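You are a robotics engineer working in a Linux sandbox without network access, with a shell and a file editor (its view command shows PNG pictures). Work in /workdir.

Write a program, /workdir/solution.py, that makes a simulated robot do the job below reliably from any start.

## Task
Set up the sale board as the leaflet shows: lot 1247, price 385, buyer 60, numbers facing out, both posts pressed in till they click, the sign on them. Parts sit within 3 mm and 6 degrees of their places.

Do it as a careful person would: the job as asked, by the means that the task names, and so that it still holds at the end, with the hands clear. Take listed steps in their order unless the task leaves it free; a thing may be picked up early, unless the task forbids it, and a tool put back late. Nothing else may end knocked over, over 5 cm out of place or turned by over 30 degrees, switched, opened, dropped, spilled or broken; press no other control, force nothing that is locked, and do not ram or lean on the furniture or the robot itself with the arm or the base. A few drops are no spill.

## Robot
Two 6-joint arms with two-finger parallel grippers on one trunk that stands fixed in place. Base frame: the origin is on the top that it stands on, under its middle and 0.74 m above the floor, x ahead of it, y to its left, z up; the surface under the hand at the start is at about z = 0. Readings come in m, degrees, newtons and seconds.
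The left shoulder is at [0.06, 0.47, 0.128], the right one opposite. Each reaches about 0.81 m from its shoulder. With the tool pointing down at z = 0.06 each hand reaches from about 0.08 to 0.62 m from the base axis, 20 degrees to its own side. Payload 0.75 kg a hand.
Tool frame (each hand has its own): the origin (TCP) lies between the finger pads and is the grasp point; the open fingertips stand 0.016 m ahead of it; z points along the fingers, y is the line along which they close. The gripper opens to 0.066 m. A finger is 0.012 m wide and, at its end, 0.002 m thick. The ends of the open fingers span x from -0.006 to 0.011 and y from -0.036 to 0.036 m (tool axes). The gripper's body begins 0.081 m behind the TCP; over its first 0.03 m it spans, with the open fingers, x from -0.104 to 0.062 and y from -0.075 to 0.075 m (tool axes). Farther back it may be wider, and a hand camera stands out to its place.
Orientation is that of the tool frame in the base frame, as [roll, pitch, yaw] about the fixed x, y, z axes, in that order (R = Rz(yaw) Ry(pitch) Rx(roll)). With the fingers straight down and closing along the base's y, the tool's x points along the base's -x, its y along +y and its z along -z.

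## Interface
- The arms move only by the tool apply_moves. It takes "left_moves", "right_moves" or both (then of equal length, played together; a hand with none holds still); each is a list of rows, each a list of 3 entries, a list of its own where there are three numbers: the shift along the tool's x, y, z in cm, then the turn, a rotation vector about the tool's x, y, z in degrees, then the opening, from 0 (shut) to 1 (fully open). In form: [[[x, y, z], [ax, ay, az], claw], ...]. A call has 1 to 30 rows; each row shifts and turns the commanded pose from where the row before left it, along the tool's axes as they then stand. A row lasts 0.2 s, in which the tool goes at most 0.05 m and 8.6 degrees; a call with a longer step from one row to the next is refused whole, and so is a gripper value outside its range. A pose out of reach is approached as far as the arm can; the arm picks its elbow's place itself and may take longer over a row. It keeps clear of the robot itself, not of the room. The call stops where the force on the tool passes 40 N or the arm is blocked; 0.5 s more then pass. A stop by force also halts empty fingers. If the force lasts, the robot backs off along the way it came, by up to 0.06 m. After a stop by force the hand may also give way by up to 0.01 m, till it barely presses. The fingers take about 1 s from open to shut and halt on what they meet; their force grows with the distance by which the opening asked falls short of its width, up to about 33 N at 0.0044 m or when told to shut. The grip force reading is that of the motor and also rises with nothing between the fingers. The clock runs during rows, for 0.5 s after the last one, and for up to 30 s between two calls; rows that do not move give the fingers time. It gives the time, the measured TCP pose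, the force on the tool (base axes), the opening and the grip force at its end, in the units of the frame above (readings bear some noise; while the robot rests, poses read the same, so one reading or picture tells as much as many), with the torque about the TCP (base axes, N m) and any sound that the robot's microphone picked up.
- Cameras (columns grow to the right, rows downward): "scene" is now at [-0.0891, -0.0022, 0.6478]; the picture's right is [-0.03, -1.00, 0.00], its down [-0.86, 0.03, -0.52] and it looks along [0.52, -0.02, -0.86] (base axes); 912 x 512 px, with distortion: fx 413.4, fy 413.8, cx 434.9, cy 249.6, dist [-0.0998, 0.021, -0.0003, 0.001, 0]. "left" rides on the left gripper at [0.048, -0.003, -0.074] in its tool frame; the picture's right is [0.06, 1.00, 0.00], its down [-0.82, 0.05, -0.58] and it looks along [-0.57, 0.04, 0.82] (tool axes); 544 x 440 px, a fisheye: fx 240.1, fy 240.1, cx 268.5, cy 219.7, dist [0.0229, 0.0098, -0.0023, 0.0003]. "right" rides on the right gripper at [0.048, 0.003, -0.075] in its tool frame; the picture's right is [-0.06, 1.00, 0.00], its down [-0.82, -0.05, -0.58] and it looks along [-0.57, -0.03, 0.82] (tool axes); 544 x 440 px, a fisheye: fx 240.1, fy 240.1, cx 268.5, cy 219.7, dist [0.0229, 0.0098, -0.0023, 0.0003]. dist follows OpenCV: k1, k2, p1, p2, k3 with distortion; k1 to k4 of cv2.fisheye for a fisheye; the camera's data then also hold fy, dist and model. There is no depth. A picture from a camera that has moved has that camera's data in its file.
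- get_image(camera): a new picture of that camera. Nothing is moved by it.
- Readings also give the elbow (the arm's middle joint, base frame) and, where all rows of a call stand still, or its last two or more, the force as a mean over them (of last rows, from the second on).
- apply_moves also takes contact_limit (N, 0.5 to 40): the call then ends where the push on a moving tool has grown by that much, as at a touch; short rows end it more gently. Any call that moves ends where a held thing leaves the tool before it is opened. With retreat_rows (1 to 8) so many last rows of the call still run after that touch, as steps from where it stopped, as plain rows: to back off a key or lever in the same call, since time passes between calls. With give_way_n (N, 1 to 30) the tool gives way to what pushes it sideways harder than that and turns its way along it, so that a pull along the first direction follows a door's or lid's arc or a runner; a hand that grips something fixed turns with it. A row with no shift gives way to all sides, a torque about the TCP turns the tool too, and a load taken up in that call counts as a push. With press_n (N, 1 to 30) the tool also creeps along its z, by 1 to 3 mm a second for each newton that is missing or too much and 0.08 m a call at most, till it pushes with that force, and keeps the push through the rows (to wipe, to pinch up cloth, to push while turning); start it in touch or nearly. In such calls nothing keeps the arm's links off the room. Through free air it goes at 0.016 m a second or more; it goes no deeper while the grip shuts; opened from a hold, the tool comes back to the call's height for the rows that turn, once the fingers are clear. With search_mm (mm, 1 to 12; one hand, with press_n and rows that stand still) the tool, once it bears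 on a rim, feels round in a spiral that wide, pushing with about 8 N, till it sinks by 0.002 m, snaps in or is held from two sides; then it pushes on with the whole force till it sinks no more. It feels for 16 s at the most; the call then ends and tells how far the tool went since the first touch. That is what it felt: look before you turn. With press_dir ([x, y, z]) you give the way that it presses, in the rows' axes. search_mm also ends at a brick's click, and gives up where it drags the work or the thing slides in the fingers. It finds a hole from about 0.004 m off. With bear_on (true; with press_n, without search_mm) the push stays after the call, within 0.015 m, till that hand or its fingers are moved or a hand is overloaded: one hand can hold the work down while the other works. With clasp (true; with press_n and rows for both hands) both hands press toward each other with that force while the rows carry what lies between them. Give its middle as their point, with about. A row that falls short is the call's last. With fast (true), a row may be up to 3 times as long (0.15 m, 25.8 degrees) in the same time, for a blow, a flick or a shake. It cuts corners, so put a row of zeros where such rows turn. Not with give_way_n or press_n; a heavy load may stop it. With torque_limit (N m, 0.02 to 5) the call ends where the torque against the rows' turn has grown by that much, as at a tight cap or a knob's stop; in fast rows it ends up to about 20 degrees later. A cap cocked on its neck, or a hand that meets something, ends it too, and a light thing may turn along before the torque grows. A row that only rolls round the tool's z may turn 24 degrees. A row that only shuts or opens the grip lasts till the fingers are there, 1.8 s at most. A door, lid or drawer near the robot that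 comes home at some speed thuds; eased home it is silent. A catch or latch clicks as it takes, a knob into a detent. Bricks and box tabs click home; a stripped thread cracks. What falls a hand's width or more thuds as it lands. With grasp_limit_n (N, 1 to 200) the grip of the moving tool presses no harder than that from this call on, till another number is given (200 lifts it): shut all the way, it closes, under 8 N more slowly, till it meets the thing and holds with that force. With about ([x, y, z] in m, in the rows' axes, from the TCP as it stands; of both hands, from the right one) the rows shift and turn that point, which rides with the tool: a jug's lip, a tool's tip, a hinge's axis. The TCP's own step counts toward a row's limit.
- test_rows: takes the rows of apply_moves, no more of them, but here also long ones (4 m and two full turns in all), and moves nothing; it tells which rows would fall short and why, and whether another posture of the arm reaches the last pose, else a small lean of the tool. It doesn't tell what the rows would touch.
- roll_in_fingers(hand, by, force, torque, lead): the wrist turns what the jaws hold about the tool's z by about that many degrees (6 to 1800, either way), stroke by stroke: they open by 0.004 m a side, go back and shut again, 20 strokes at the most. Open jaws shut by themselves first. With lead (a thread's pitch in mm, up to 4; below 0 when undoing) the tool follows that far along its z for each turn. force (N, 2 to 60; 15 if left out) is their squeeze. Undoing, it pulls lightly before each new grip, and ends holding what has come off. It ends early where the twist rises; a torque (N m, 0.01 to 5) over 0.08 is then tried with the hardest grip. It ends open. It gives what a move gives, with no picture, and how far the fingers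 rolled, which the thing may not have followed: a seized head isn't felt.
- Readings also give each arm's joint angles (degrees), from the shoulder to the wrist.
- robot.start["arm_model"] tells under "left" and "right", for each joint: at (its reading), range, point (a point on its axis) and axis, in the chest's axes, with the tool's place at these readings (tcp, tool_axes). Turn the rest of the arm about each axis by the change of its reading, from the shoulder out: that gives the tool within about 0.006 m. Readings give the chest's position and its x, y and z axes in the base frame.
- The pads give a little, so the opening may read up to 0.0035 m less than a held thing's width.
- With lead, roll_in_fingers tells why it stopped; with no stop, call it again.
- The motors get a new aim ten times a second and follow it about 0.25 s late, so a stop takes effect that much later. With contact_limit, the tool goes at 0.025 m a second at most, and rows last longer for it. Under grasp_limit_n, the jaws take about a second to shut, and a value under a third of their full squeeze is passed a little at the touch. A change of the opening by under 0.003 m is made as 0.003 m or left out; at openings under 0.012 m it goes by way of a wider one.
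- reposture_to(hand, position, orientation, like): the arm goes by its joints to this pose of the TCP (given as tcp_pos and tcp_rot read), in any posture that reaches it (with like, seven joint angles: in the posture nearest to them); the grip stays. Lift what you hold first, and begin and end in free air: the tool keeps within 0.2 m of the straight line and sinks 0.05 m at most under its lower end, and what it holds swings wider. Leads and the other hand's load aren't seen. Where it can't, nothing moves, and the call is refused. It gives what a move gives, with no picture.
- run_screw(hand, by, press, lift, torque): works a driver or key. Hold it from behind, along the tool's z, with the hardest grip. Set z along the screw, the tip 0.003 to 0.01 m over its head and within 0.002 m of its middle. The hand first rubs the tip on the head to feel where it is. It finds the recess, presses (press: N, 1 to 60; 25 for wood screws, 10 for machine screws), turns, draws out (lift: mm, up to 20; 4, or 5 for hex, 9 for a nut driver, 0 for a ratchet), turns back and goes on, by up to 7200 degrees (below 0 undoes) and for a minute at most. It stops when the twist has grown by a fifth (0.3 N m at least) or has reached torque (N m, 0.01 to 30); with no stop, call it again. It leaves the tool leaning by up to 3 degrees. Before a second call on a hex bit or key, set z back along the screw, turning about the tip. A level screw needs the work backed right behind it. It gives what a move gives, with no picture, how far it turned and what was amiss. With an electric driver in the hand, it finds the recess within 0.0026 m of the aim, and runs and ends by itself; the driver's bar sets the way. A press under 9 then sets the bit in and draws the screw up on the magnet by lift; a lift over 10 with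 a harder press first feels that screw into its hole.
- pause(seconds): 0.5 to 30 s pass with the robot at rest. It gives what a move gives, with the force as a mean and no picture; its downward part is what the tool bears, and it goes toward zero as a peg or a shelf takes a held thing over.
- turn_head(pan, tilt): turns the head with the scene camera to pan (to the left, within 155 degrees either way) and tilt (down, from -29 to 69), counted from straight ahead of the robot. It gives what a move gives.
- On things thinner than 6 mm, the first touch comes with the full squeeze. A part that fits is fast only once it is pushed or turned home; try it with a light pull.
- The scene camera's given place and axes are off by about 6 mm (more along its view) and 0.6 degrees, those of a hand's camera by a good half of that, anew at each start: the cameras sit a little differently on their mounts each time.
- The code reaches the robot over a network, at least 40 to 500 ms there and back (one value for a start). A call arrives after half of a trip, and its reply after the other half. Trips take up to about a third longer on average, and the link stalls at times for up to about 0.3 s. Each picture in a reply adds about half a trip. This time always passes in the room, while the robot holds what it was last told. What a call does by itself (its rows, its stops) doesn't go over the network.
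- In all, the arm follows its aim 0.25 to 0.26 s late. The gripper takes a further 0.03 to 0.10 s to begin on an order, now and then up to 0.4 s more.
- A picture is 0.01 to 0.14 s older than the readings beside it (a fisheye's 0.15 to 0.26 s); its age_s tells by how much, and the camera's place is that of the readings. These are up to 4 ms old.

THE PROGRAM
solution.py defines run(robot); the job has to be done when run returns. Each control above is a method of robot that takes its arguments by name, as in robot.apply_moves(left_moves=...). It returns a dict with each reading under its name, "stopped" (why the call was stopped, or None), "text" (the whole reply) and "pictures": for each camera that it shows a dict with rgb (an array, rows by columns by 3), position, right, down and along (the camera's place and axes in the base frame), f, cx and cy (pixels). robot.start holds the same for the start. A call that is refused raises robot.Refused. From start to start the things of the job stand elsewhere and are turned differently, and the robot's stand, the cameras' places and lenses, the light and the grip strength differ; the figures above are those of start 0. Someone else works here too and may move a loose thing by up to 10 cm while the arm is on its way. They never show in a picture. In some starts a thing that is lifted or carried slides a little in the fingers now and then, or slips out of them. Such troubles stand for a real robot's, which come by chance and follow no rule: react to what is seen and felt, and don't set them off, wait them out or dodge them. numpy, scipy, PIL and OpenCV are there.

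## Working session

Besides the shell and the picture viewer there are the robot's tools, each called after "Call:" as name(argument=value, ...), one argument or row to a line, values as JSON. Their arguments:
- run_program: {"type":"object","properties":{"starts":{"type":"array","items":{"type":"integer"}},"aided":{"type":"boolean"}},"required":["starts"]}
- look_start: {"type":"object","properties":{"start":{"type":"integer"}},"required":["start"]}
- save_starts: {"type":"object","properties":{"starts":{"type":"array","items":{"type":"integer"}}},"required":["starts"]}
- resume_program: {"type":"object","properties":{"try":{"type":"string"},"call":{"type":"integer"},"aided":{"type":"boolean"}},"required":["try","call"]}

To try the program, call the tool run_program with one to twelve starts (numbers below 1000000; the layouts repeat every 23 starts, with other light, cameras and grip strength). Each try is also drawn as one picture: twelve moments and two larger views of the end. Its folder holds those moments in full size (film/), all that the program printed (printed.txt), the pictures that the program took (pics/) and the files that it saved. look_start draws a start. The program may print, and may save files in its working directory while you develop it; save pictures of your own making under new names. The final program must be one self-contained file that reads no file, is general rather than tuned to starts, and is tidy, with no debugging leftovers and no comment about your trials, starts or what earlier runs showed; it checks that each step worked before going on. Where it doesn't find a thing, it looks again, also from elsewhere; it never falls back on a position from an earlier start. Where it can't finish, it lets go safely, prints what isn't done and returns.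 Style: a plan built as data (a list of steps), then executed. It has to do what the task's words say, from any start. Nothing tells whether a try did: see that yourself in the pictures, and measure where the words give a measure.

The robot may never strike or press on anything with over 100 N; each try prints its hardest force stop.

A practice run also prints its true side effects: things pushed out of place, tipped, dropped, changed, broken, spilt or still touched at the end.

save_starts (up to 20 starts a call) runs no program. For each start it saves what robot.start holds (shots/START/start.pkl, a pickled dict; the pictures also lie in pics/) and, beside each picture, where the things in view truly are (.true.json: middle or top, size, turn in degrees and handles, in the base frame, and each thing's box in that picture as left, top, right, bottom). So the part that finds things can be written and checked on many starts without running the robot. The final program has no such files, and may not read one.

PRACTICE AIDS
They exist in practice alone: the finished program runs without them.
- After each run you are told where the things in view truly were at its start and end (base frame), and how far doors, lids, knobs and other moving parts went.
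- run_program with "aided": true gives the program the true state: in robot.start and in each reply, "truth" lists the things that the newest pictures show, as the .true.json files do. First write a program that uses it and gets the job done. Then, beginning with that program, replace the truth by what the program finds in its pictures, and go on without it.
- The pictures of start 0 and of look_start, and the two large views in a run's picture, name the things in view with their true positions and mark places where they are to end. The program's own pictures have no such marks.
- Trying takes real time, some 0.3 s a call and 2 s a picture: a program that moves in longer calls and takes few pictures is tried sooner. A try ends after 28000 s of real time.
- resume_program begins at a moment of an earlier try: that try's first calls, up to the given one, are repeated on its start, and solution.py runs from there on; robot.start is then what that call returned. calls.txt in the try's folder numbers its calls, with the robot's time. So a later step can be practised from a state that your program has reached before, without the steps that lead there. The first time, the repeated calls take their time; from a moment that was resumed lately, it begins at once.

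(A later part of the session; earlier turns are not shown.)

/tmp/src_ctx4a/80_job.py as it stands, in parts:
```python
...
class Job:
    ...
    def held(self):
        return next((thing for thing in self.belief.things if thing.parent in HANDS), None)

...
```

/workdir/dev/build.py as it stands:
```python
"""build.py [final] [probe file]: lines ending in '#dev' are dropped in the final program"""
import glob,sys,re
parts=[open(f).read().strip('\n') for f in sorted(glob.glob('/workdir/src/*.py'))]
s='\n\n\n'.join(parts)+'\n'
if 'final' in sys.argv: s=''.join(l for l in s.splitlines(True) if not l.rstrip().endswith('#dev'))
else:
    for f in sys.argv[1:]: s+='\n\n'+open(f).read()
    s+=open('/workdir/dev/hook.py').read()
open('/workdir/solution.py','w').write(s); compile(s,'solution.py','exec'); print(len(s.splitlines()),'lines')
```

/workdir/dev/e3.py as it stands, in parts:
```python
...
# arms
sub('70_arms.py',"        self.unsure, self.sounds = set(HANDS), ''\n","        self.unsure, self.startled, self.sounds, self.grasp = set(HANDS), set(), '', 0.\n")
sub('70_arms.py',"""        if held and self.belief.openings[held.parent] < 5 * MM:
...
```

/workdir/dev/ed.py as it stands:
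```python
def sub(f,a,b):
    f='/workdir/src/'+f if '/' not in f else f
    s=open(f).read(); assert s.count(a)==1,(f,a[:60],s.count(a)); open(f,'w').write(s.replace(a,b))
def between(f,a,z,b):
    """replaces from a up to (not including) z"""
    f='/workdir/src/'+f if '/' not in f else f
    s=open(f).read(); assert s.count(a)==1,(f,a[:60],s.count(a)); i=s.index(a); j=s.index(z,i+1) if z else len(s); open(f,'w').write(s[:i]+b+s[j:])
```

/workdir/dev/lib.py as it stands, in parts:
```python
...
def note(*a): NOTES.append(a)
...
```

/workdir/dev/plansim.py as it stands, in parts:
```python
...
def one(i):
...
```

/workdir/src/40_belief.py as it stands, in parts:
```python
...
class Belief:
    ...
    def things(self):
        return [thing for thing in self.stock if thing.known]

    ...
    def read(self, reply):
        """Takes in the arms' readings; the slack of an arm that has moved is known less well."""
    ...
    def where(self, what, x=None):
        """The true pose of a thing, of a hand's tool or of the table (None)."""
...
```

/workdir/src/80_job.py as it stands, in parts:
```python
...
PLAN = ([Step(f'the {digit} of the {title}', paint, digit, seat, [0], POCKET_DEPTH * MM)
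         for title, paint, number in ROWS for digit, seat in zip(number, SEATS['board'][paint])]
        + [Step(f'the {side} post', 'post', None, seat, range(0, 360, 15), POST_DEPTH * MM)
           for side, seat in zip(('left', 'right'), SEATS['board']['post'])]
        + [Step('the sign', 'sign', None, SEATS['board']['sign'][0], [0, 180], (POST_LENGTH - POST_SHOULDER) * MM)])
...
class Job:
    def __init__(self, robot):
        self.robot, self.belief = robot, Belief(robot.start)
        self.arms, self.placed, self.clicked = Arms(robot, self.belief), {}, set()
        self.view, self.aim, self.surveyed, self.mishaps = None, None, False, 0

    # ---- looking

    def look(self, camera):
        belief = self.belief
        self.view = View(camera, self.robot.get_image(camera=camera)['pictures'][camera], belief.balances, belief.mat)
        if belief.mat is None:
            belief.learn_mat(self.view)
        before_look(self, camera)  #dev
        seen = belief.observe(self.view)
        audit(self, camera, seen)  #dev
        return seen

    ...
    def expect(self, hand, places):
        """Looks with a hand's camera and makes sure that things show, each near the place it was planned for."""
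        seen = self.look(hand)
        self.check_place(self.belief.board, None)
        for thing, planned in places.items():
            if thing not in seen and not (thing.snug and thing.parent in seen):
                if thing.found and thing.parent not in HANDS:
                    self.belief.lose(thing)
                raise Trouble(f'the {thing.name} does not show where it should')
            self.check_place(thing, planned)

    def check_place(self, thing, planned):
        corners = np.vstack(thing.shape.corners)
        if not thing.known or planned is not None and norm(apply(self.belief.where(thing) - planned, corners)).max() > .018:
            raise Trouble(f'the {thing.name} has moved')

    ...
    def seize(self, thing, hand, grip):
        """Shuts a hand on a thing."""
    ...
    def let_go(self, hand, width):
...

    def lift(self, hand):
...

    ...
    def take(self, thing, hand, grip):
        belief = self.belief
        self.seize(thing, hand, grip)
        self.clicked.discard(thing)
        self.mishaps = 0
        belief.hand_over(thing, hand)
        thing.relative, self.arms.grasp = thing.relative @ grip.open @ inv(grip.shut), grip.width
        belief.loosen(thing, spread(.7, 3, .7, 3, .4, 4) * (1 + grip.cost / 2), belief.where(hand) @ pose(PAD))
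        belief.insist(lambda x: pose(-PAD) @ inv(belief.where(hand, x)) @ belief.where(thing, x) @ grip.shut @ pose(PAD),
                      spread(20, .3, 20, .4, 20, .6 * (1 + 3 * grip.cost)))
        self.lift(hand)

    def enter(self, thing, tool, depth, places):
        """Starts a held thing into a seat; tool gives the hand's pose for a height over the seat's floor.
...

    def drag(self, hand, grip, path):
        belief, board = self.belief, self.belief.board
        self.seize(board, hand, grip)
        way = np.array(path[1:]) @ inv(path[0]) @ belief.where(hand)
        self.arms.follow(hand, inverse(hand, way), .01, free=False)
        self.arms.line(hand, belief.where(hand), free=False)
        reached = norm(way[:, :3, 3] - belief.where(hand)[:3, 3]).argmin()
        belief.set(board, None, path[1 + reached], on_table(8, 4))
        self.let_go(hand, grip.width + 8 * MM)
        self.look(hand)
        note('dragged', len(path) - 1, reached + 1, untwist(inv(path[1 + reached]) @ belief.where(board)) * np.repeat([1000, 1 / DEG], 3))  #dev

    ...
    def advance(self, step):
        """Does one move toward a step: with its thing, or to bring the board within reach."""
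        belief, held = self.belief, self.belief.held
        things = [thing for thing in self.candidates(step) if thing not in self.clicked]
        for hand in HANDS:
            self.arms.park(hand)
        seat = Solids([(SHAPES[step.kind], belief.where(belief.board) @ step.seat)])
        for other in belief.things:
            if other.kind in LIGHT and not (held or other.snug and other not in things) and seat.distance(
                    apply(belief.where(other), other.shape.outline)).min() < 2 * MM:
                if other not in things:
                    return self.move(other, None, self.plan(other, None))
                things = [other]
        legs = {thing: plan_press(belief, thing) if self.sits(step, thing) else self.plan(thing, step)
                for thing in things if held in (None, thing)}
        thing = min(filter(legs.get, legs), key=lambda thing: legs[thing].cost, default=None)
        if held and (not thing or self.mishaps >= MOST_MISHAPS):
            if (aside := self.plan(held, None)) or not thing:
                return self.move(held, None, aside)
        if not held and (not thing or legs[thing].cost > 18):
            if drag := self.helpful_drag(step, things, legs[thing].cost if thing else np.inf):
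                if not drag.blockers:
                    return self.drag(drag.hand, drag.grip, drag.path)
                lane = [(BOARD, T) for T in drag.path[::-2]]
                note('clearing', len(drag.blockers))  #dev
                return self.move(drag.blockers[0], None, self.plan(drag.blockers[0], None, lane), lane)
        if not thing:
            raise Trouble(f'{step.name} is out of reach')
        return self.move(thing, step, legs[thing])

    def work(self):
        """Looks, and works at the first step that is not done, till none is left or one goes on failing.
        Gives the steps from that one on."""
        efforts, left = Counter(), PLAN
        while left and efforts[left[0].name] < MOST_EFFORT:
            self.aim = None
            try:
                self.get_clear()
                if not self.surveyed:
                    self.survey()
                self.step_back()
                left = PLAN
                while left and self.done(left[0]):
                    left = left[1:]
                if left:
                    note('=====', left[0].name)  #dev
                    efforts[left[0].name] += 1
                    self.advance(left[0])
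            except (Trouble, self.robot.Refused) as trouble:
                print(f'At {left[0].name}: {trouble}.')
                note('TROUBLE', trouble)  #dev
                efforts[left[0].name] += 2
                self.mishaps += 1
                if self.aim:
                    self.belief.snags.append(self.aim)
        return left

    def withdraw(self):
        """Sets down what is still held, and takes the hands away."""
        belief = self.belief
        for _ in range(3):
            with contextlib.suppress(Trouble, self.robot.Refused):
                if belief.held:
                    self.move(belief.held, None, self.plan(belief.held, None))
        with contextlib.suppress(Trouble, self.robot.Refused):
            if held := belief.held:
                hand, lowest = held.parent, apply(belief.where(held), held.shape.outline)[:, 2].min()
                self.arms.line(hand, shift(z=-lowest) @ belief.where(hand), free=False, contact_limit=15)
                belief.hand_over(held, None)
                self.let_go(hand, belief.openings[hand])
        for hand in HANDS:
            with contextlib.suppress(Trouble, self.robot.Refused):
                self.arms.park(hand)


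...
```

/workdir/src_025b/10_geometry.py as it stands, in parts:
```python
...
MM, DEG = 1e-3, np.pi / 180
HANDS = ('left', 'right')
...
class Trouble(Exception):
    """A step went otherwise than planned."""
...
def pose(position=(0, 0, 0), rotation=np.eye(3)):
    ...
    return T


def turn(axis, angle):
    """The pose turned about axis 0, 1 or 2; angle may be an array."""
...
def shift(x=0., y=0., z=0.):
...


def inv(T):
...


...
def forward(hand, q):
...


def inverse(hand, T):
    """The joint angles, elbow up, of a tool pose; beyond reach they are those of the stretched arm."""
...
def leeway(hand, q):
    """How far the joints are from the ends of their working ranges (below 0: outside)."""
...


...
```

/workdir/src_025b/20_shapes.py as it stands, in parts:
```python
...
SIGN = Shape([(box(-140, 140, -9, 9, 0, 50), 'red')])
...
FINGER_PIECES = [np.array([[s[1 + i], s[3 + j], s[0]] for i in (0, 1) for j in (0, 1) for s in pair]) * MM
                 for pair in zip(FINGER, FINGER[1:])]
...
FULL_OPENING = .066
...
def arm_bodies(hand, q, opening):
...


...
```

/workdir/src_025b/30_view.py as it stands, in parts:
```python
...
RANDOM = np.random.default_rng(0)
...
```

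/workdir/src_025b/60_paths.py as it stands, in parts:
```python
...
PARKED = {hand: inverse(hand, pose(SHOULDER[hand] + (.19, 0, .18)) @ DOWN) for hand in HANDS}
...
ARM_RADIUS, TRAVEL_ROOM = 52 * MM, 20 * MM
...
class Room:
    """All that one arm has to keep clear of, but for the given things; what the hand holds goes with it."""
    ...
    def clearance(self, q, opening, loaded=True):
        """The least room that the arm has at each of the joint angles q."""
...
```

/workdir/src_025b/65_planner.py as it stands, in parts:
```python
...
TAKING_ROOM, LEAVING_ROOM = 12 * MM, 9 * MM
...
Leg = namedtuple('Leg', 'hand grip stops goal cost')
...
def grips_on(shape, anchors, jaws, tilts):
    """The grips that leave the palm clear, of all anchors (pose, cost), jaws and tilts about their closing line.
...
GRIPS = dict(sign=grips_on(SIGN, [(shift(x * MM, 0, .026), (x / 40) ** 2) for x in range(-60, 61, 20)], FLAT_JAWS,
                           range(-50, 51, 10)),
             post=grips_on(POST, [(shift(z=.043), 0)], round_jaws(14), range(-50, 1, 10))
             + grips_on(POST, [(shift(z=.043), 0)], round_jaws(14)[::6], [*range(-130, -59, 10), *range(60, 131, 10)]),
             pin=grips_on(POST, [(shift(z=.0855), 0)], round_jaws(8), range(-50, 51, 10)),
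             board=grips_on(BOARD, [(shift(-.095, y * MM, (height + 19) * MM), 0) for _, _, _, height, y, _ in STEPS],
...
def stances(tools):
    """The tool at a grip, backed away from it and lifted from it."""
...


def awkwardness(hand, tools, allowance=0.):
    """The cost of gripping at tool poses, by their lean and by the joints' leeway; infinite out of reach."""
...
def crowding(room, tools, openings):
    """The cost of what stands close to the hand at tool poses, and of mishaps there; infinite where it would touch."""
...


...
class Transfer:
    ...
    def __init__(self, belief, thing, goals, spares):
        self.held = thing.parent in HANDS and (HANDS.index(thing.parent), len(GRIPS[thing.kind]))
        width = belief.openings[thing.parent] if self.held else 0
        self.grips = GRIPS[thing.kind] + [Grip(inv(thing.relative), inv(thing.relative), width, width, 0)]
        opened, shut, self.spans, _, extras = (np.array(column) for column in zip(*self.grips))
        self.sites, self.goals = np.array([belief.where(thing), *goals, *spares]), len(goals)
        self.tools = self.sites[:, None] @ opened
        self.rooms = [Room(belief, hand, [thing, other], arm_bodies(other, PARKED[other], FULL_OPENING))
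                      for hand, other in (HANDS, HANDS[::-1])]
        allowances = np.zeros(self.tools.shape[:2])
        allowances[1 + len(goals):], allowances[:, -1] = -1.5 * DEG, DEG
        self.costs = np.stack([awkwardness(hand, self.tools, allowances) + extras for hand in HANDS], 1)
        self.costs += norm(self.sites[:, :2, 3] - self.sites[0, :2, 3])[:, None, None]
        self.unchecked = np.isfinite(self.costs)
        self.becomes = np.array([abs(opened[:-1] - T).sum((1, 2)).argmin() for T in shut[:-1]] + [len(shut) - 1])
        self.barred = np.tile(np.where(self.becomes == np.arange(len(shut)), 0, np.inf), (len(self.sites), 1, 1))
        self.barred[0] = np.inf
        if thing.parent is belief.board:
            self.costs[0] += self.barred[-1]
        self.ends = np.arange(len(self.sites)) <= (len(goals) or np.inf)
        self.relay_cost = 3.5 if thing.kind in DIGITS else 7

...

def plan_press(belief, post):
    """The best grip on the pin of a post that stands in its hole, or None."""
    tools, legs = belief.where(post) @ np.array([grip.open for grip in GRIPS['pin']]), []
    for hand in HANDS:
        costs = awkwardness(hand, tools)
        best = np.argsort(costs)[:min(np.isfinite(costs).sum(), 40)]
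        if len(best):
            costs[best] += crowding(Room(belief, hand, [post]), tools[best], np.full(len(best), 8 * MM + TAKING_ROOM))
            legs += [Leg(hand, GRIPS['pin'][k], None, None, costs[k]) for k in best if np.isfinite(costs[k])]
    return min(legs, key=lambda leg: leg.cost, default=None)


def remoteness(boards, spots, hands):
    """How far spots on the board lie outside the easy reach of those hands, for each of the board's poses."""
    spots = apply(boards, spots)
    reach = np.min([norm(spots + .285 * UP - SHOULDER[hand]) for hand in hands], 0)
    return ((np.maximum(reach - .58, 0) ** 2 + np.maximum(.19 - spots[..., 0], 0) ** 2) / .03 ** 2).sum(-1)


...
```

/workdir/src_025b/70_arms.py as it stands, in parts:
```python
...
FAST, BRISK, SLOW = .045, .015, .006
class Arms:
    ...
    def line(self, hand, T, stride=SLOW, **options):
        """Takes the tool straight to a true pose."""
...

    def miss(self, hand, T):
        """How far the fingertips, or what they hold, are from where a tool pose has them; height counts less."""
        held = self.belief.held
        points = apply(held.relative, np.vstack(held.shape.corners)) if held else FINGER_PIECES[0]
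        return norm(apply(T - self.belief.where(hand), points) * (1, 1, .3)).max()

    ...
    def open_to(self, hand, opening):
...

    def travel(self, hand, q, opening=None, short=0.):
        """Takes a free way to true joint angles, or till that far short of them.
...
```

```bash
cd /workdir; cat src/20_shapes.py src/60_paths.py
```

```text
# ---------------------------------------------------------------- shapes

# Each paint's colour on an upright face and on a level one.
PAINTS = dict(mat=((108, 140, 118), (108, 140, 118)), wood=((120, 88, 44), (175, 140, 91)),
              white=((172, 180, 165), (223, 230, 218)), yellow=((156, 132, 25), (224, 204, 126)),
              blue=((35, 77, 104), (87, 134, 180)), red=((86, 40, 33), (141, 70, 68)),
              brass=((130, 98, 18), (140, 110, 40)), pine=((147, 131, 87), (200, 178, 135)),
              robot=((38, 42, 40), (48, 53, 50)))
PALETTE, ROOM_COLOUR = np.array(list(PAINTS.values()), float), np.array([185, 194, 185])
MAT, WOOD, WHITE = (list(PAINTS).index(paint) for paint in ('mat', 'wood', 'white'))
MOST_PLANES = 14


def box(x0, x1, y0, y1, z0, z1):
    return np.array(list(itertools.product((x0, x1), (y0, y1), (z0, z1)))) * MM


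def ring(radius, z, x=0, y=0):
    a = np.arange(12) * 30 * DEG
    return np.c_[x + radius * np.cos(a), y + radius * np.sin(a), np.full(12, z)] * MM


def rod(radius, z0, z1, x=0, y=0):
    return np.vstack([ring(radius, z0, x, y), ring(radius, z1, x, y)])


class Shape:
    """Convex solids, each (corners, paint), with their edges eased, and the rims of holes in their tops.

    An edge is its two ends and the normals of its two faces; those of the rims come last.
    """

    def __init__(self, solids, rims=(), eased=MM):
        planes, edges, owners = [], [], []
        for n, (corners, _) in enumerate(solids):
            hull = ConvexHull(corners)
            faces = np.round(hull.equations, 6) + 0.
            planes.append(np.resize(np.unique(faces, axis=0), (MOST_PLANES, 4)))
            for f, triangle in enumerate(hull.simplices):
                for k, g in enumerate(hull.neighbors[f]):
                    if g > f and faces[f, :3] @ faces[g, :3] < .9999:
                        edges.append([*corners[np.delete(triangle, k)], faces[f, :3], faces[g, :3]])
                        owners.append(n)
        for rim in rims:
            edges += [[a, b, UP, UP] for a, b in zip(rim, np.roll(rim, -1, 0))]
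        self.edges, self.planes, self.eased = np.array(edges), np.array(planes), eased
        self.corners = [corners for corners, _ in solids]
        self.paints = np.array([list(PAINTS).index(paint) for _, paint in solids])
        self.edge_paints = self.paints[owners]
        self.centres = np.array([corners.mean(0) for corners in self.corners])
        self.radii = np.array([norm(corners - corners.mean(0)).max() for corners in self.corners])
        self.low, self.high = np.vstack(self.corners).min(0), np.vstack(self.corners).max(0)
        self.middle = (self.low + self.high) / 2
        self.outline = np.vstack([np.linspace(a, b, 2 + int(norm(b - a) / .012)) for a, b, _, _ in self.edges])


def resting_poses(shape):
    """A shape on the table on each of its faces, the upright one first."""
    turns = [np.eye(4), turn(0, np.pi)] + [turn(axis, side * 90 * DEG) for axis in (0, 1) for side in (-1, 1)]
    return [shift(z=-apply(T, np.vstack(shape.corners))[:, 2].min()) @ T for T in turns]


def skin(corners, spacing):
    """Points all over a solid whose eight corners are ordered like those of a box."""
    c = corners.reshape(2, 2, 2, 3)
    steps = [np.linspace(0, 1, 1 + int(np.ceil(norm(np.diff(c, axis=k)).max() / spacing))) for k in range(3)]
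    u = np.array(list(itertools.product(*steps)))
    u = u[((u == 0) | (u == 1)).any(1)]
    return np.einsum('ni,nj,nk,ijkd->nd', *[np.c_[1 - w, w] for w in u.T], c)


# The board's steps from the top down: paint of the row, front, back, height, line of the pockets, their count (mm).
STEPS = (('white', 12, 100, 98, 32, 4), ('yellow', -44, 12, 60, -24, 3), ('blue', -100, -44, 22, -80, 2))
POCKET_DEPTH, POST_DEPTH, POST_SHOULDER, POST_LENGTH = 14, 25, 75, 95
POCKETS = {paint: [(121 - 48 * k, y, height) for k in reversed(range(count))]
           for paint, _, _, height, y, count in STEPS}
HOLES = [(-120, 84, 98), (120, 84, 98)]

BOARD = Shape([(box(-155, 155, front, back, 0, height), 'wood') for _, front, back, height, _, _ in STEPS]
              + [(box(-147, -57, y - 6, y + 6, height, height + 34), paint) for paint, _, _, height, y, _ in STEPS],
              [box(x - 20.7, x + 20.7, y - 9.75, y + 9.75, z, z)[[0, 4, 6, 2]]
               for row in POCKETS.values() for x, y, z in row] + [ring(7.4, z, x, y) for x, y, z in HOLES])
BLOCKS = {paint: Shape([(box(-20, 20, -9, 9, 0, 56), paint)]) for paint in POCKETS}
POST = Shape([(corners, 'brass') for corners in (
    np.vstack([ring(5.4, 0), ring(6.9, 1.5)]), rod(6.9, 1.5, POST_SHOULDER), rod(3.95, POST_SHOULDER, 93.7),
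    np.vstack([ring(3.95, 93.7), ring(2.65, POST_LENGTH)]))], eased=0)
HOLDER = Shape([(box(-50, 50, -22, 22, 0, 24), 'pine')])
SIGN = Shape([(box(-140, 140, -9, 9, 0, 50), 'red')])
LEAFLET = Shape([(apply(shift(y=-96.5 * MM) @ turn(0, -26.9 * DEG), box(-210, 210, 0, 3, 0, 297)), 'white'),
                 (box(-210, 210, -94, 96.5, 0, 1), 'white')])
POLE_LEAN = turn(1, -12.2 * DEG)
BODY = Shape([(rod(52, 0, 40), 'robot'), (apply(POLE_LEAN, rod(36, 0, 620)), 'robot')]
             + [(corners, 'robot') for y in (-470, 470)
                for corners in (rod(108, 0, 24, 60, y), rod(62, 0, 170, 60, y), box(-140, 0, y - 42, y + 42, 0, 50))])

# A finger's sections along the tool's z: z, then x and y (beyond the half opening) from and to (mm).
FINGER = ((16, -1.8, 8.1, 0, 2), (-20, -14.5, 15, 3.5, 18.3), (-40, -23, 23, 5.5, 27), (-68, -29, 29, 7, 29))
FINGER_PIECES = [np.array([[s[1 + i], s[3 + j], s[0]] for i in (0, 1) for j in (0, 1) for s in pair]) * MM
                 for pair in zip(FINGER, FINGER[1:])]
HAND_PIECES = [box(-36, 30, -75, 75, -100, -68), box(-104, -55, -26, 26, -130, -83), box(40, 62, -9, 9, -90, -68),
               box(-35, 35, -35, 35, -230, -100)]
FINGERS = {side: Shape([(corners * (1, side, 1), 'robot') for corners in FINGER_PIECES]) for side in (-1, 1)}
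FINGERTIPS = {side: Shape([(FINGER_PIECES[0] * (1, side, 1), 'robot')]) for side in (-1, 1)}
PALM = Shape([(corners, 'robot') for corners in HAND_PIECES])
UPPER_ARM = Shape([(box(-35, 35, -48, 48, -30, 320), 'robot'), (box(0, 95, -48, 48, 265, 335), 'robot')])
LOWER_ARM = Shape([(rod(46, 0, 320), 'robot')])
FULL_OPENING = .066
PAD = np.array([3., 0, 12]) * MM


def gripper_points():
    """Points on the gripper, the side to which each opens, and the room that each needs."""
    parts = [(skin(corners * (1, side, 1), spacing * MM), side, room * MM) for side in (-1, 1)
             for corners, spacing, room in zip(FINGER_PIECES, (8, 14, 16), (0, 2, 3))]
    parts += [(skin(corners, spacing * MM), 0, room * MM)
              for corners, spacing, room in zip(HAND_PIECES, (17, 18, 12, 26), (4, 5, 3, 10))]
    return (np.vstack([p for p, _, _ in parts]),
            *(np.concatenate([np.full(len(part[0]), part[k]) for part in parts]) for k in (1, 2)))


GRIPPER, GRIPPER_SIDE, GRIPPER_ROOM = gripper_points()


def arm_bodies(hand, q, opening):
    _, shoulder, elbow, _, _, _, tool = links(hand, q)
    return ([(UPPER_ARM, shoulder), (LOWER_ARM, elbow), (PALM, tool)]
            + [(FINGERS[side], tool @ shift(y=side * opening / 2)) for side in FINGERS])


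class Solids:
    """The solids of several bodies, each (shape, pose), in the base frame."""

    def __init__(self, bodies):
        self.planes = np.vstack([shape.planes @ inv(T) for shape, T in bodies])
        self.centres = np.vstack([apply(T, shape.centres) for shape, T in bodies])
        self.radii = np.concatenate([shape.radii for shape, _ in bodies])
        self.paints = np.concatenate([shape.paints for shape, _ in bodies])
        self.owners = np.concatenate([[k] * len(shape.paints) for k, (shape, _) in enumerate(bodies)])

    def distance(self, points, within=.05):
        """Each point's distance to the nearest solid, up to `within` (below 0: inside it)."""
        flat = points.reshape(-1, 3)
        nearest = np.full(len(flat), within)
        gaps = norm(self.centres - np.clip(self.centres, flat.min(0), flat.max(0))) - self.radii
        for k in np.flatnonzero(gaps < within):
            close = np.flatnonzero(((flat - self.centres[k]) ** 2).sum(1) < (self.radii[k] + within) ** 2)
            heights = self.planes[k, :, :3] @ flat[close].T + self.planes[k, :, 3:]
            nearest[close] = np.minimum(nearest[close], heights.max(0))
        return nearest.reshape(points.shape[:-1])

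    def cast(self, origin, rays):
        """For each ray: how far it goes, and the body (-1: none), the paint and the colour that it meets."""
        depth, solid, level = np.full(len(rays), np.inf), np.full(len(rays), -1), np.zeros((len(rays), 1))
        toward = self.centres - origin
        grazing = np.where(norm(toward) > self.radii, np.sqrt(abs(norm(toward) ** 2 - self.radii ** 2)), -np.inf)
        passes = rays @ toward.T > grazing
        for k in np.flatnonzero(passes.any(0)):
            i, planes = np.flatnonzero(passes[:, k]), self.planes[k]
            slope = rays[i] @ planes[:, :3].T + 1e-12
            t = -(planes[:, :3] @ origin + planes[:, 3]) / slope
            entries = np.where(slope < 0, t, -np.inf)
            enter, leave = entries.max(1), np.where(slope < 0, np.inf, t).min(1)
            hit = (0 < enter) & (enter < leave) & (enter < depth[i])
            depth[i[hit]], solid[i[hit]] = enter[hit], k
            level[i[hit], 0] = np.maximum(planes[entries[hit].argmax(1), 2], 0)
        paint = np.append(self.paints, MAT)[solid]
        colour = PALETTE[paint, 0] * (1 - level) + PALETTE[paint, 1] * level
        return depth, np.append(self.owners, -1)[solid], paint, colour
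# ---------------------------------------------------------------- paths

DOWN = turn(1, np.pi)
PARKED = {hand: inverse(hand, pose(SHOULDER[hand] + (.19, 0, .18)) @ DOWN) for hand in HANDS}
ARM_POINTS = [(1, np.array([.2 * UP, .3 * UP, ELBOW])), (2, np.outer(np.linspace(.05, .3, 6), UP))]
ARM_RADIUS, TRAVEL_ROOM = 52 * MM, 20 * MM
EFFORT = np.array([.45, .45, .35, .2, .25, .12])


class Room:
    """All that one arm has to keep clear of, but for the given things; what the hand holds goes with it."""

    def __init__(self, belief, hand, without=(), extra=()):
        held = [thing for thing in belief.things if thing.parent == hand]
        (_, right, _), (far, left, _) = belief.mat.min(0) / MM, belief.mat.max(0) / MM
        bounds = [box(-500, 1000, -1000, 1000, -100, 0), box(far, far + 200, -900, 900, 0, 900),
                  box(-400, far, right - 200, right, 0, 900), box(200, far, left + 80, left + 300, 0, 280),
                  rod(119, 0, 88, 60, 470), rod(119, 0, 88, 60, -470)]
        walls = Shape([(corners, 'robot') for corners in bounds])
        mislaid = [(thing.shape, belief.where(thing)) for thing in belief.stock
                   if not thing.known and belief.board in (thing, thing.parent)]
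        self.hand, self.snags = hand, [tool for who, tool in belief.snags if who == hand]
        self.solids = Solids(belief.bodies([hand, *held, *without]) + [(walls, np.eye(4)), *mislaid, *extra])
        self.load = np.vstack([np.zeros((0, 3))] + [apply(thing.relative, thing.shape.outline) for thing in held])

    def clearance(self, q, opening, loaded=True):
        """The least room that the arm has at each of the joint angles q."""
        frames, load = links(self.hand, np.atleast_2d(q)), self.load[:len(self.load) * loaded]
        points = np.vstack([GRIPPER, load])
        points = points + np.multiply.outer(opening / 2, np.outer(np.pad(GRIPPER_SIDE, (0, len(load))), (0, 1, 0)))
        arm = np.concatenate([apply(frames[k], along) for k, along in ARM_POINTS], 1)
        room = self.solids.distance(apply(frames[-1], points), .04) - np.pad(GRIPPER_ROOM, (0, len(load)))
        folded = apply(inv(frames[1]) @ frames[-1], points[..., ::4, :])
        own = norm(folded - np.clip(folded, 0, .3 * UP)).min(1)
        return np.minimum(room.min(1), np.minimum(own, self.solids.distance(arm, .08).min(1)) - ARM_RADIUS)

    def route(self, start, goal, opening):
        """The shortest of the roomiest ways over raised and drawn-in postures, as joint angles, or None."""
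        ends = np.array([start, goal])
        at_ends, known = self.clearance(ends, opening), {}
        postures = [[end] + self.ways_out(end) for end in ends]

        def shortfall(a, b):
            key = a.tobytes() + b.tobytes()
            if key not in known:
                q = np.linspace(a, b, 3 + int(norm((b - a) * EFFORT) / .012))
                gone = np.maximum(norm((q[:, None] - ends) * EFFORT) - .03, 0)
                needed = np.minimum((at_ends + .15 * gone).min(1), TRAVEL_ROOM)
                known[key] = ((needed - self.clearance(q, opening)) / np.maximum(needed, 5 * MM)).max()
            return known[key]

        ways = [[start, a, b, goal] for a in postures[0] for b in postures[1]]
        ways += [[start, a, c, d, b, goal] for a in postures[0][1:4] for b in postures[1][1:4]
                 for c in postures[0][-3:] for d in postures[1][-3:]]
        ways = [[q for q, after in zip(way, way[1:] + [None]) if q is not after] for way in ways]
        ways.sort(key=lambda way: norm(np.diff(way, axis=0) * EFFORT).sum() + .02 * len(way))
        for allowed, way in itertools.product((.15, .35, .6), ways):
            if all(shortfall(a, b) < allowed for a, b in zip(way, way[1:])):
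                return self.paced(way, opening)
        return None

    def paced(self, way, opening):
        """A way cut into steps that are the shorter, the less room there is."""
        steps = [way[0]]
        for corner in way[1:]:
            while steps[-1] is not corner:
                left = norm((corner - steps[-1]) * EFFORT)
                ahead = steps[-1] + np.outer([0, min(.03 / (left + 1e-9), 1)], corner - steps[-1])
                room = self.clearance(ahead, opening).min()
                stride = np.interp(room, (.008, .018, .027), (.012, .025, .055))
                steps.append(corner if left < stride else steps[-1] + (corner - steps[-1]) * stride / left)
        return steps[1:]

    def ways_out(self, q):
        T = forward(self.hand, q)
        moved = [shift(z=.03) @ T, T @ shift(z=-.04), shift(z=.07) @ T, shift(z=.12) @ T, shift(z=.19) @ T]
        ways = [inverse(self.hand, T) for T in moved] + [q - np.array([0, lean, 0, 0, 0, 0]) * DEG for lean in (14, 30)]
        ways += [np.r_[q[0], np.array(posture) * DEG, q[5]] for posture in ((-12, 85, 0, 100), (-38, 112, 0, 100))]
        return list(np.clip(ways, np.minimum(JOINT_LOW[self.hand], q), np.maximum(JOINT_HIGH[self.hand], q)))


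def stations(belief, hands, spots, normals, close, lowest=.12):
    """Hands and joint angles, the best first, from which a camera sees spots that face along the normals.
    A spot counts by its normal's length, in full when it is seen as large as from straight ahead at `close`."""
    ranked = []
    for hand in hands:
        near = spots[RANDOM.integers(len(spots), size=12000)] * (1, 1, 0)
        places = near + RANDOM.uniform((-1, -1, 0), (1, 1, 1), near.shape) * (close, close, .33 - lowest) + lowest * UP
        leans = twist(RANDOM.normal(size=(len(near), 6)) * (0, 0, 0, .4, .4, 0))
        q = inverse(hand, pose(places) @ leans @ turn(2, RANDOM.uniform(-np.pi, np.pi, len(near))) @ DOWN)
        q = q[(leeway(hand, q) > 5 * DEG) & (abs(q[:, 3]) < 60 * DEG)]
        eyes = forward(hand, q) @ belief.mounts[hand]
        seen, toward = unit(apply(inv(eyes), spots)), eyes[:, None, :3, 3] - spots
        merits = np.clip((unit(toward) * normals).sum(-1) * close / norm(toward), 0, norm(normals))
        merits *= (seen[..., 1] < -.17) & (seen[..., 2] > .68)
        merits /= 1 + .3 * norm((q - belief.joints(hand)) * EFFORT)[:, None]
        room, order = Room(belief, hand), np.argsort(-merits.sum(1))[:150]
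        for k in order[room.clearance(q[order], FULL_OPENING) > 24 * MM][:40] if len(q) else ():
            unhidden = room.solids.cast(eyes[k, :3, 3], -unit(toward[k]))[0] > norm(toward[k]) - 3 * MM
            ranked.append((merits[k] @ unhidden, hand, q[k]))
    return [(hand, q) for merit, hand, q in sorted(ranked, key=lambda entry: -entry[0]) if merit > 0]
```

```bash
cd /workdir; cat src/10_geometry.py; grep -n "HANDS\[1 -\|HANDS\[::-1\]" src/*
```

```text
"""Sets up the sale board: number blocks into their pockets, two posts pressed home, the sign on top.

One Kalman filter holds the arms' and cameras' errors and the pose of every thing; it is fed by
fitting edge models of the things to the pictures. A planner picks hand, grip and path for each move.
Metres and radians throughout; a pose is a 4 x 4 matrix; a thing's frame has x to its right, y to
its back and z up, with the origin in the middle of its foot.
"""
import contextlib
import itertools
from collections import Counter, namedtuple

import cv2
import numpy as np
from scipy.spatial import ConvexHull
from scipy.spatial.transform import Rotation

MM, DEG = 1e-3, np.pi / 180
HANDS = ('left', 'right')
UP = np.array([0., 0., 1.])


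class Trouble(Exception):
    """A step went otherwise than planned."""


# ---------------------------------------------------------------- poses

def pose(position=(0, 0, 0), rotation=np.eye(3)):
    position, rotation = np.asarray(position, float), np.asarray(rotation, float)
    T = np.zeros(np.broadcast_shapes(position.shape[:-1], rotation.shape[:-2]) + (4, 4))
    T[..., :3, :3], T[..., :3, 3], T[..., 3, 3] = rotation, position, 1
    return T


def turn(axis, angle):
    """The pose turned about axis 0, 1 or 2; angle may be an array."""
    i, j = (axis + 1) % 3, (axis + 2) % 3
    T = np.zeros(np.shape(angle) + (4, 4))
    T[..., axis, axis] = T[..., 3, 3] = 1
    T[..., i, i] = T[..., j, j] = np.cos(angle)
    T[..., j, i] = np.sin(angle)
    T[..., i, j] = -T[..., j, i]
    return T


def shift(x=0., y=0., z=0.):
    return pose((x, y, z))


def inv(T):
    R = np.swapaxes(T[..., :3, :3], -1, -2)
    return pose(-(R @ T[..., :3, 3:])[..., 0], R)


def apply(T, points):
    return np.atleast_2d(points) @ np.swapaxes(T[..., :3, :3], -1, -2) + T[..., None, :3, 3]


def twist(d):
    """The pose of a shift and a rotation vector."""
    return pose(d[..., :3], Rotation.from_rotvec(d[..., 3:]).as_matrix())


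def untwist(T):
    return np.concatenate([T[..., :3, 3], Rotation.from_matrix(T[..., :3, :3]).as_rotvec()], -1)


def carry(T):
    """The matrix that takes a small twist in the frame T to the same motion in T's parent frame."""
    R = T[:3, :3]
    return np.block([[R, np.cross(T[:3, 3], R.T).T], [np.zeros((3, 3)), R]])


def norm(v):
    return np.linalg.norm(v, axis=-1)


def unit(v):
    return v / (norm(v)[..., None] + 1e-12)


# ---------------------------------------------------------------- the arms' kinematics

SHOULDER = {'left': np.array([.06, .47, .128]), 'right': np.array([.06, -.47, .128])}
ELBOW, FOREARM, HAND_LENGTH = np.array([.0595, 0, .3]), .3, .2
JOINT_LOW = {hand: np.array([waist, -95, 34, -120, 14, -170]) * DEG for hand, waist in zip(HANDS, (-75, -60))}
JOINT_HIGH = {hand: np.array([waist, 66, 165, 120, 121, 170]) * DEG for hand, waist in zip(HANDS, (60, 75))}


def links(hand, q):
    """The frames of the six joints and of the tool at joint angles q."""
    waist = pose(SHOULDER[hand]) @ turn(2, q[..., 0])
    shoulder = waist @ turn(1, q[..., 1])
    elbow = shoulder @ pose(ELBOW) @ turn(1, q[..., 2])
    roll = elbow @ shift(z=FOREARM) @ turn(2, q[..., 3])
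    pitch = roll @ turn(1, q[..., 4])
    wrist = pitch @ turn(2, q[..., 5])
    return waist, shoulder, elbow, roll, pitch, wrist, wrist @ shift(z=HAND_LENGTH)


def forward(hand, q):
    return links(hand, q)[-1]


def inverse(hand, T):
    """The joint angles, elbow up, of a tool pose; beyond reach they are those of the stretched arm."""
    w = T[..., :3, 3] - HAND_LENGTH * T[..., :3, 2] - SHOULDER[hand]
    upper, crook = norm(ELBOW), np.arctan2(ELBOW[0], ELBOW[2])
    bend = np.arccos(np.clip((norm(w) ** 2 - upper ** 2 - FOREARM ** 2) / (2 * upper * FOREARM), -1, 1))
    waist = np.arctan2(w[..., 1], w[..., 0])
    shoulder = (np.arctan2(norm(w[..., :2]), w[..., 2]) - crook
                - np.arctan2(FOREARM * np.sin(bend), upper + FOREARM * np.cos(bend)))
    M = turn(1, -shoulder - bend - crook) @ turn(2, -waist) @ T
    return np.stack([waist, shoulder, bend + crook, np.arctan2(M[..., 1, 2], M[..., 0, 2]),
                     np.arccos(np.clip(M[..., 2, 2], -1, 1)), np.arctan2(M[..., 2, 1], -M[..., 2, 0])], -1)


def leeway(hand, q):
    """How far the joints are from the ends of their working ranges (below 0: outside)."""
    return np.minimum(q - JOINT_LOW[hand], JOINT_HIGH[hand] - q).min(-1)


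def jacobian(hand, q):
    """The tool's speed and spin (base axes) for each joint's speed."""
    *frames, tool = links(hand, q)
    axes = np.array([F[:3, k] for F, k in zip(frames, (2, 1, 1, 2, 1, 2))])
    return np.hstack([np.cross(axes, [tool[:3, 3] - F[:3, 3] for F in frames]), axes]).T


src/65_planner.py:93:                      for hand, other in (HANDS, HANDS[::-1])]
src/80_job.py:62:        self.arms.park(HANDS[1 - HANDS.index(hand)])
```

```bash
cd /workdir/dev; cp -r ../src ../src_026; cat > e31.py <<'EOF'
from ed import *
sub('10_geometry.py',"HANDS = ('left', 'right')\n","HANDS = ('left', 'right')\nOTHER = dict(left='right', right='left')\n")
sub('80_job.py',"HANDS[1 - HANDS.index(hand)]","OTHER[hand]")
sub('65_planner.py',"""[Room(belief, hand, [thing, other], arm_bodies(other, PARKED[other], FULL_OPENING))
                      for hand, other in (HANDS, HANDS[::-1])]""","""[Room(belief, hand, [thing, other], arm_bodies(other, PARKED[other], FULL_OPENING))
                      for hand, other in OTHER.items()]""")
sub('65_planner.py',"""             pin=grips_on""","""             edge=grips_on(SIGN, [(shift(x * MM, 0, .025) @ turn(0, side * 90 * DEG), 0) for x in (-45, 45)
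                                  for side in (-1, 1)], [(0, 0, 50, 50, 0)], range(-40, 41, 10)),
             pin=grips_on""")
between('65_planner.py','def plan_press(','def remoteness','''def plan_grip(belief, thing, grips):
    """The best of these grips on a thing where it is, or None."""
    tools, legs = belief.where(thing) @ np.array([grip.open for grip in grips]), []
    for hand in HANDS:
        costs = awkwardness(hand, tools)
        best = np.argsort(costs)[:min(np.isfinite(costs).sum(), 40)]
        if len(best):
            costs[best] += crowding(Room(belief, hand, [thing]), tools[best], [grips[0].span + TAKING_ROOM] * len(best))
            legs += [Leg(hand, grips[k], None, None, costs[k]) for k in best if np.isfinite(costs[k])]
    return min(legs, key=lambda leg: leg.cost, default=None)


def plan_pass(belief, thing):
    """The joint angles at which a hand can offer what it holds to the other hand, and the grip for that one."""
    giver, taker, grips = thing.parent, OTHER[thing.parent], GRIPS[thing.kind]
    x, y, z, yaw, roll = RANDOM.uniform((.25, -.15, .15, -np.pi, -1.2), (.45, .15, .3, np.pi, 1.2), (2000, 5)).T
    sites = pose(np.c_[x, y, z]) @ turn(2, yaw) @ turn(0, roll)
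    offers = inverse(giver, sites @ inv(thing.relative))
    fit = (leeway(giver, offers) > 8 * DEG) & (abs(roll) > .5)
    offers, tools = offers[fit], sites[fit, None] @ np.array([grip.open for grip in grips])
    costs = 6 * tools[..., 2, 2] + 6 * forward(giver, offers)[:, None, 2, 2] + [grip.cost for grip in grips]
    costs[leeway(taker, inverse(taker, stances(tools))).min(0) < 8 * DEG] = np.inf
    for site, k in zip(*np.unravel_index(np.argsort(costs, None)[:min(np.isfinite(costs).sum(), 1500)], costs.shape)):
        room = Room(belief, taker, [thing, giver], arm_bodies(giver, offers[site], belief.openings[giver]))
        if (room.clearance(inverse(taker, stances(tools[site, k])), FULL_OPENING / 2).min() > 15 * MM
                and Room(belief, giver).clearance(offers[site], FULL_OPENING) > TRAVEL_ROOM):
            return offers[site], grips[k]
    raise Trouble(f'the hands have no place to pass the {thing.name}')


''')
sub('70_arms.py',"np.vstack(held.shape.corners)) if held else FINGER_PIECES[0]","np.vstack(held.shape.corners)) if held and held.parent == hand else FINGER_PIECES[0]")
sub('80_job.py',"""        legs = {thing: plan_press(belief, thing) if""","""        if step.kind == 'sign' and not held and abs(belief.where(things[0])[2, 1]) > .9:
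            return self.stand_up(things[0])
        legs = {thing: plan_grip(belief, thing, GRIPS['pin']) if""")
sub('80_job.py',"""    def drag(self, hand""",'''    def stand_up(self, sign):
        """Takes a sign that lies flat by its edges, and passes it to the other hand, which takes it by its faces."""
        leg = plan_grip(self.belief, sign, GRIPS['edge'])
        if not leg:
            raise Trouble('the fallen sign is out of reach')
        self.take(sign, leg.hand, leg.grip)
        self.expect(leg.hand, {sign: None})
        offer, grip = plan_pass(self.belief, sign)
        self.arms.travel(leg.hand, offer)
        self.expect(leg.hand, {sign: None})
        self.take(sign, OTHER[leg.hand], grip)

    def drag(self, hand''')
sub('80_job.py',"""        belief = self.belief
        self.seize(thing, hand, grip)
        self.clicked""","""        belief, giver = self.belief, thing.parent
        self.seize(thing, hand, grip)
        self.clicked""")
sub('80_job.py',"""(1 + 3 * grip.cost)))
        self.lift(hand)""","""(1 + 3 * grip.cost)))
        if giver in HANDS:
            self.let_go(giver, belief.openings[giver])
        self.lift(hand)""")
sub('80_job.py',"""        seen = self.look(hand)
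        self.check_place(self.belief.board, None)
        for thing, planned in places.items():
            if thing not in seen and not (thing.snug and thing.parent in seen):
""","""        seen = self.look(hand)
        seen += [thing.parent for thing in seen if thing.snug]
        self.check_place(self.belief.board, None)
        for thing, planned in places.items():
            if thing not in seen and not (thing.snug and thing.parent in seen):
""")
sub('80_job.py',"self.view, self.aim, self.surveyed, self.mishaps = None, None, False, 0\n","self.view, self.aim, self.surveyed, self.mishaps = None, None, False, 0\n        self.setbacks = Trouble, ValueError, robot.Refused\n")
s=open('/workdir/src/80_job.py').read()
s=s.replace("except (Trouble, self.robot.Refused) as trouble:","except self.setbacks as trouble:").replace("contextlib.suppress(Trouble, self.robot.Refused)","contextlib.suppress(*self.setbacks)")
s=s.replace("note('TROUBLE', trouble)  #dev","note('TROUBLE', trouble, _traceback.format_exc() if isinstance(trouble, ValueError) else '')  #dev")
open('/workdir/src/80_job.py','w').write(s)
EOF
python e31.py; cat plansim.py | head -40
```

```text
"""plansim.py LAYOUT...: plans the whole job with things teleported"""
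from lib import *
import multiprocessing as mp
class J(Job):
    def __init__(s,b):
        s.belief=b; s.placed={}; s.clicked=set(); s.log=[]
        class A:
            def park(self,h): pass
        s.arms=A()
    def take(s,thing,hand,grip):
        b=s.belief; T=b.where(thing); s.q=b.angles[hand]; b.angles[hand]=inverse(hand,LIFT@T@grip.open); b.openings[hand]=grip.width
        b.set(thing,hand,inv(grip.shut),spread(1,1,1,1,1,1)); thing.snug=False; s.log.append('%s%.0f'%(hand[0],s.cost))
    def put(s,thing,parent,seat,depth):
        b=s.belief; h=thing.parent; b.angles[h]=PARKED[h]; b.openings[h]=.03; b.set(thing,parent,seat,spread(1,1,1,1,1,1))
    def press(s,post,h,g): s.clicked.add(post); s.log.append('P%.0f'%s.cost)
    def drag(s,h,g,path): s.belief.set(s.belief.board,None,path[-1],on_table(1,1)); s.log.append('DRAG%d'%len(path))
    def move(s,thing,step,leg,k=()):
        s.cost=leg.cost if leg else -1
        if not step: s.log.append('aside')
        return Job.move(s,thing,step,leg,k)
    def hunt(s,*a): raise Trouble('hunt')
    inspect=hunt
def world(i):
    B,L=beliefs('018_start0'); b,v=state('018_start0',max(B)); b.x[:]=0; tr=shot_truth(i)
    L0=pickle.load(open(f'/workdir/shots/{i}/start.pkl','rb')); 
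    for h in HANDS: b.angles[h]=PARKED[h]
    for t in b.stock: t.found=False; t.parent=None; t.snug=False; t.prints={}; t.stops=[]; t.mishaps=0
    for k,d,T,_ in tr:
        if k=='post': continue
        t=next((t for t in b.stock if t.kind==k and not t.found),None)
        if t is None: continue
        b.set(t,None,T,on_table(1,1))
        if d: t.prints={(0,0):(50,np.array([50. if x==d else 0 for x in DIGITS[k]]))}
    for p,seat in zip(b.stock[4:6],SEATS['holder']['post']): b.set(p,b.stock[3],seat,on_table(1,1)); p.snug=True
    return b
def perturb(b,seed):
    R=np.random.default_rng(seed)
    for t in [b.board]*(R.random()<.6)+list(R.choice([t for t in b.things if t.parent is None and t is not b.leaflet and t is not b.board],2)):
        for _ in range(50):
            a=R.uniform(0,7); T=shift(*R.uniform(.04,.1)*np.array([np.cos(a),np.sin(a)]))@t.relative@turn(2,R.normal()*.2); P=apply(T,t.shape.outline)
```

```bash
cd /workdir/dev; cat > p_drop.py <<'EOF'
PLAN[:] = [PLAN[0], PLAN[1]] + PLAN[-3:]
_take, _drops = Job.take, []
_WHAT = ('white', 'white', 'post', 'sign')


def _dropping(self, thing, hand, grip):
    _take(self, thing, hand, grip)
    if len(_drops) < len(_WHAT) and thing.kind == _WHAT[len(_drops)] and thing not in _drops:
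        b, arms = self.belief, self.arms
        axis, angle = ((0, 35), (1, 50), (0, 12), (0, 32))[len(_drops)]
        _drops.append(thing)
        T = b.where(thing) @ pose(thing.shape.middle)
        options = [shift(z=.01) @ T @ turn(axis, s * angle * DEG) @ inv(T) @ b.where(hand) for s in (-1, 1)]
        room = Room(b, hand)
        best = max(options, key=lambda H: min(leeway(hand, inverse(hand, H)) * .1, room.clearance(inverse(hand, H), .05)[0]))
        arms.line(hand, best, BRISK, free=False)
        note('DROP', thing.kind)
        arms.open_to(hand, grip.width + .028)
        arms.line(hand, shift(z=.04) @ b.where(hand), BRISK, free=False)
        arms.open_to(hand, 0)
Job.take = _dropping
EOF
cd ..; python dev/build.py dev/p_drop.py
```

```text
2083 lines
```

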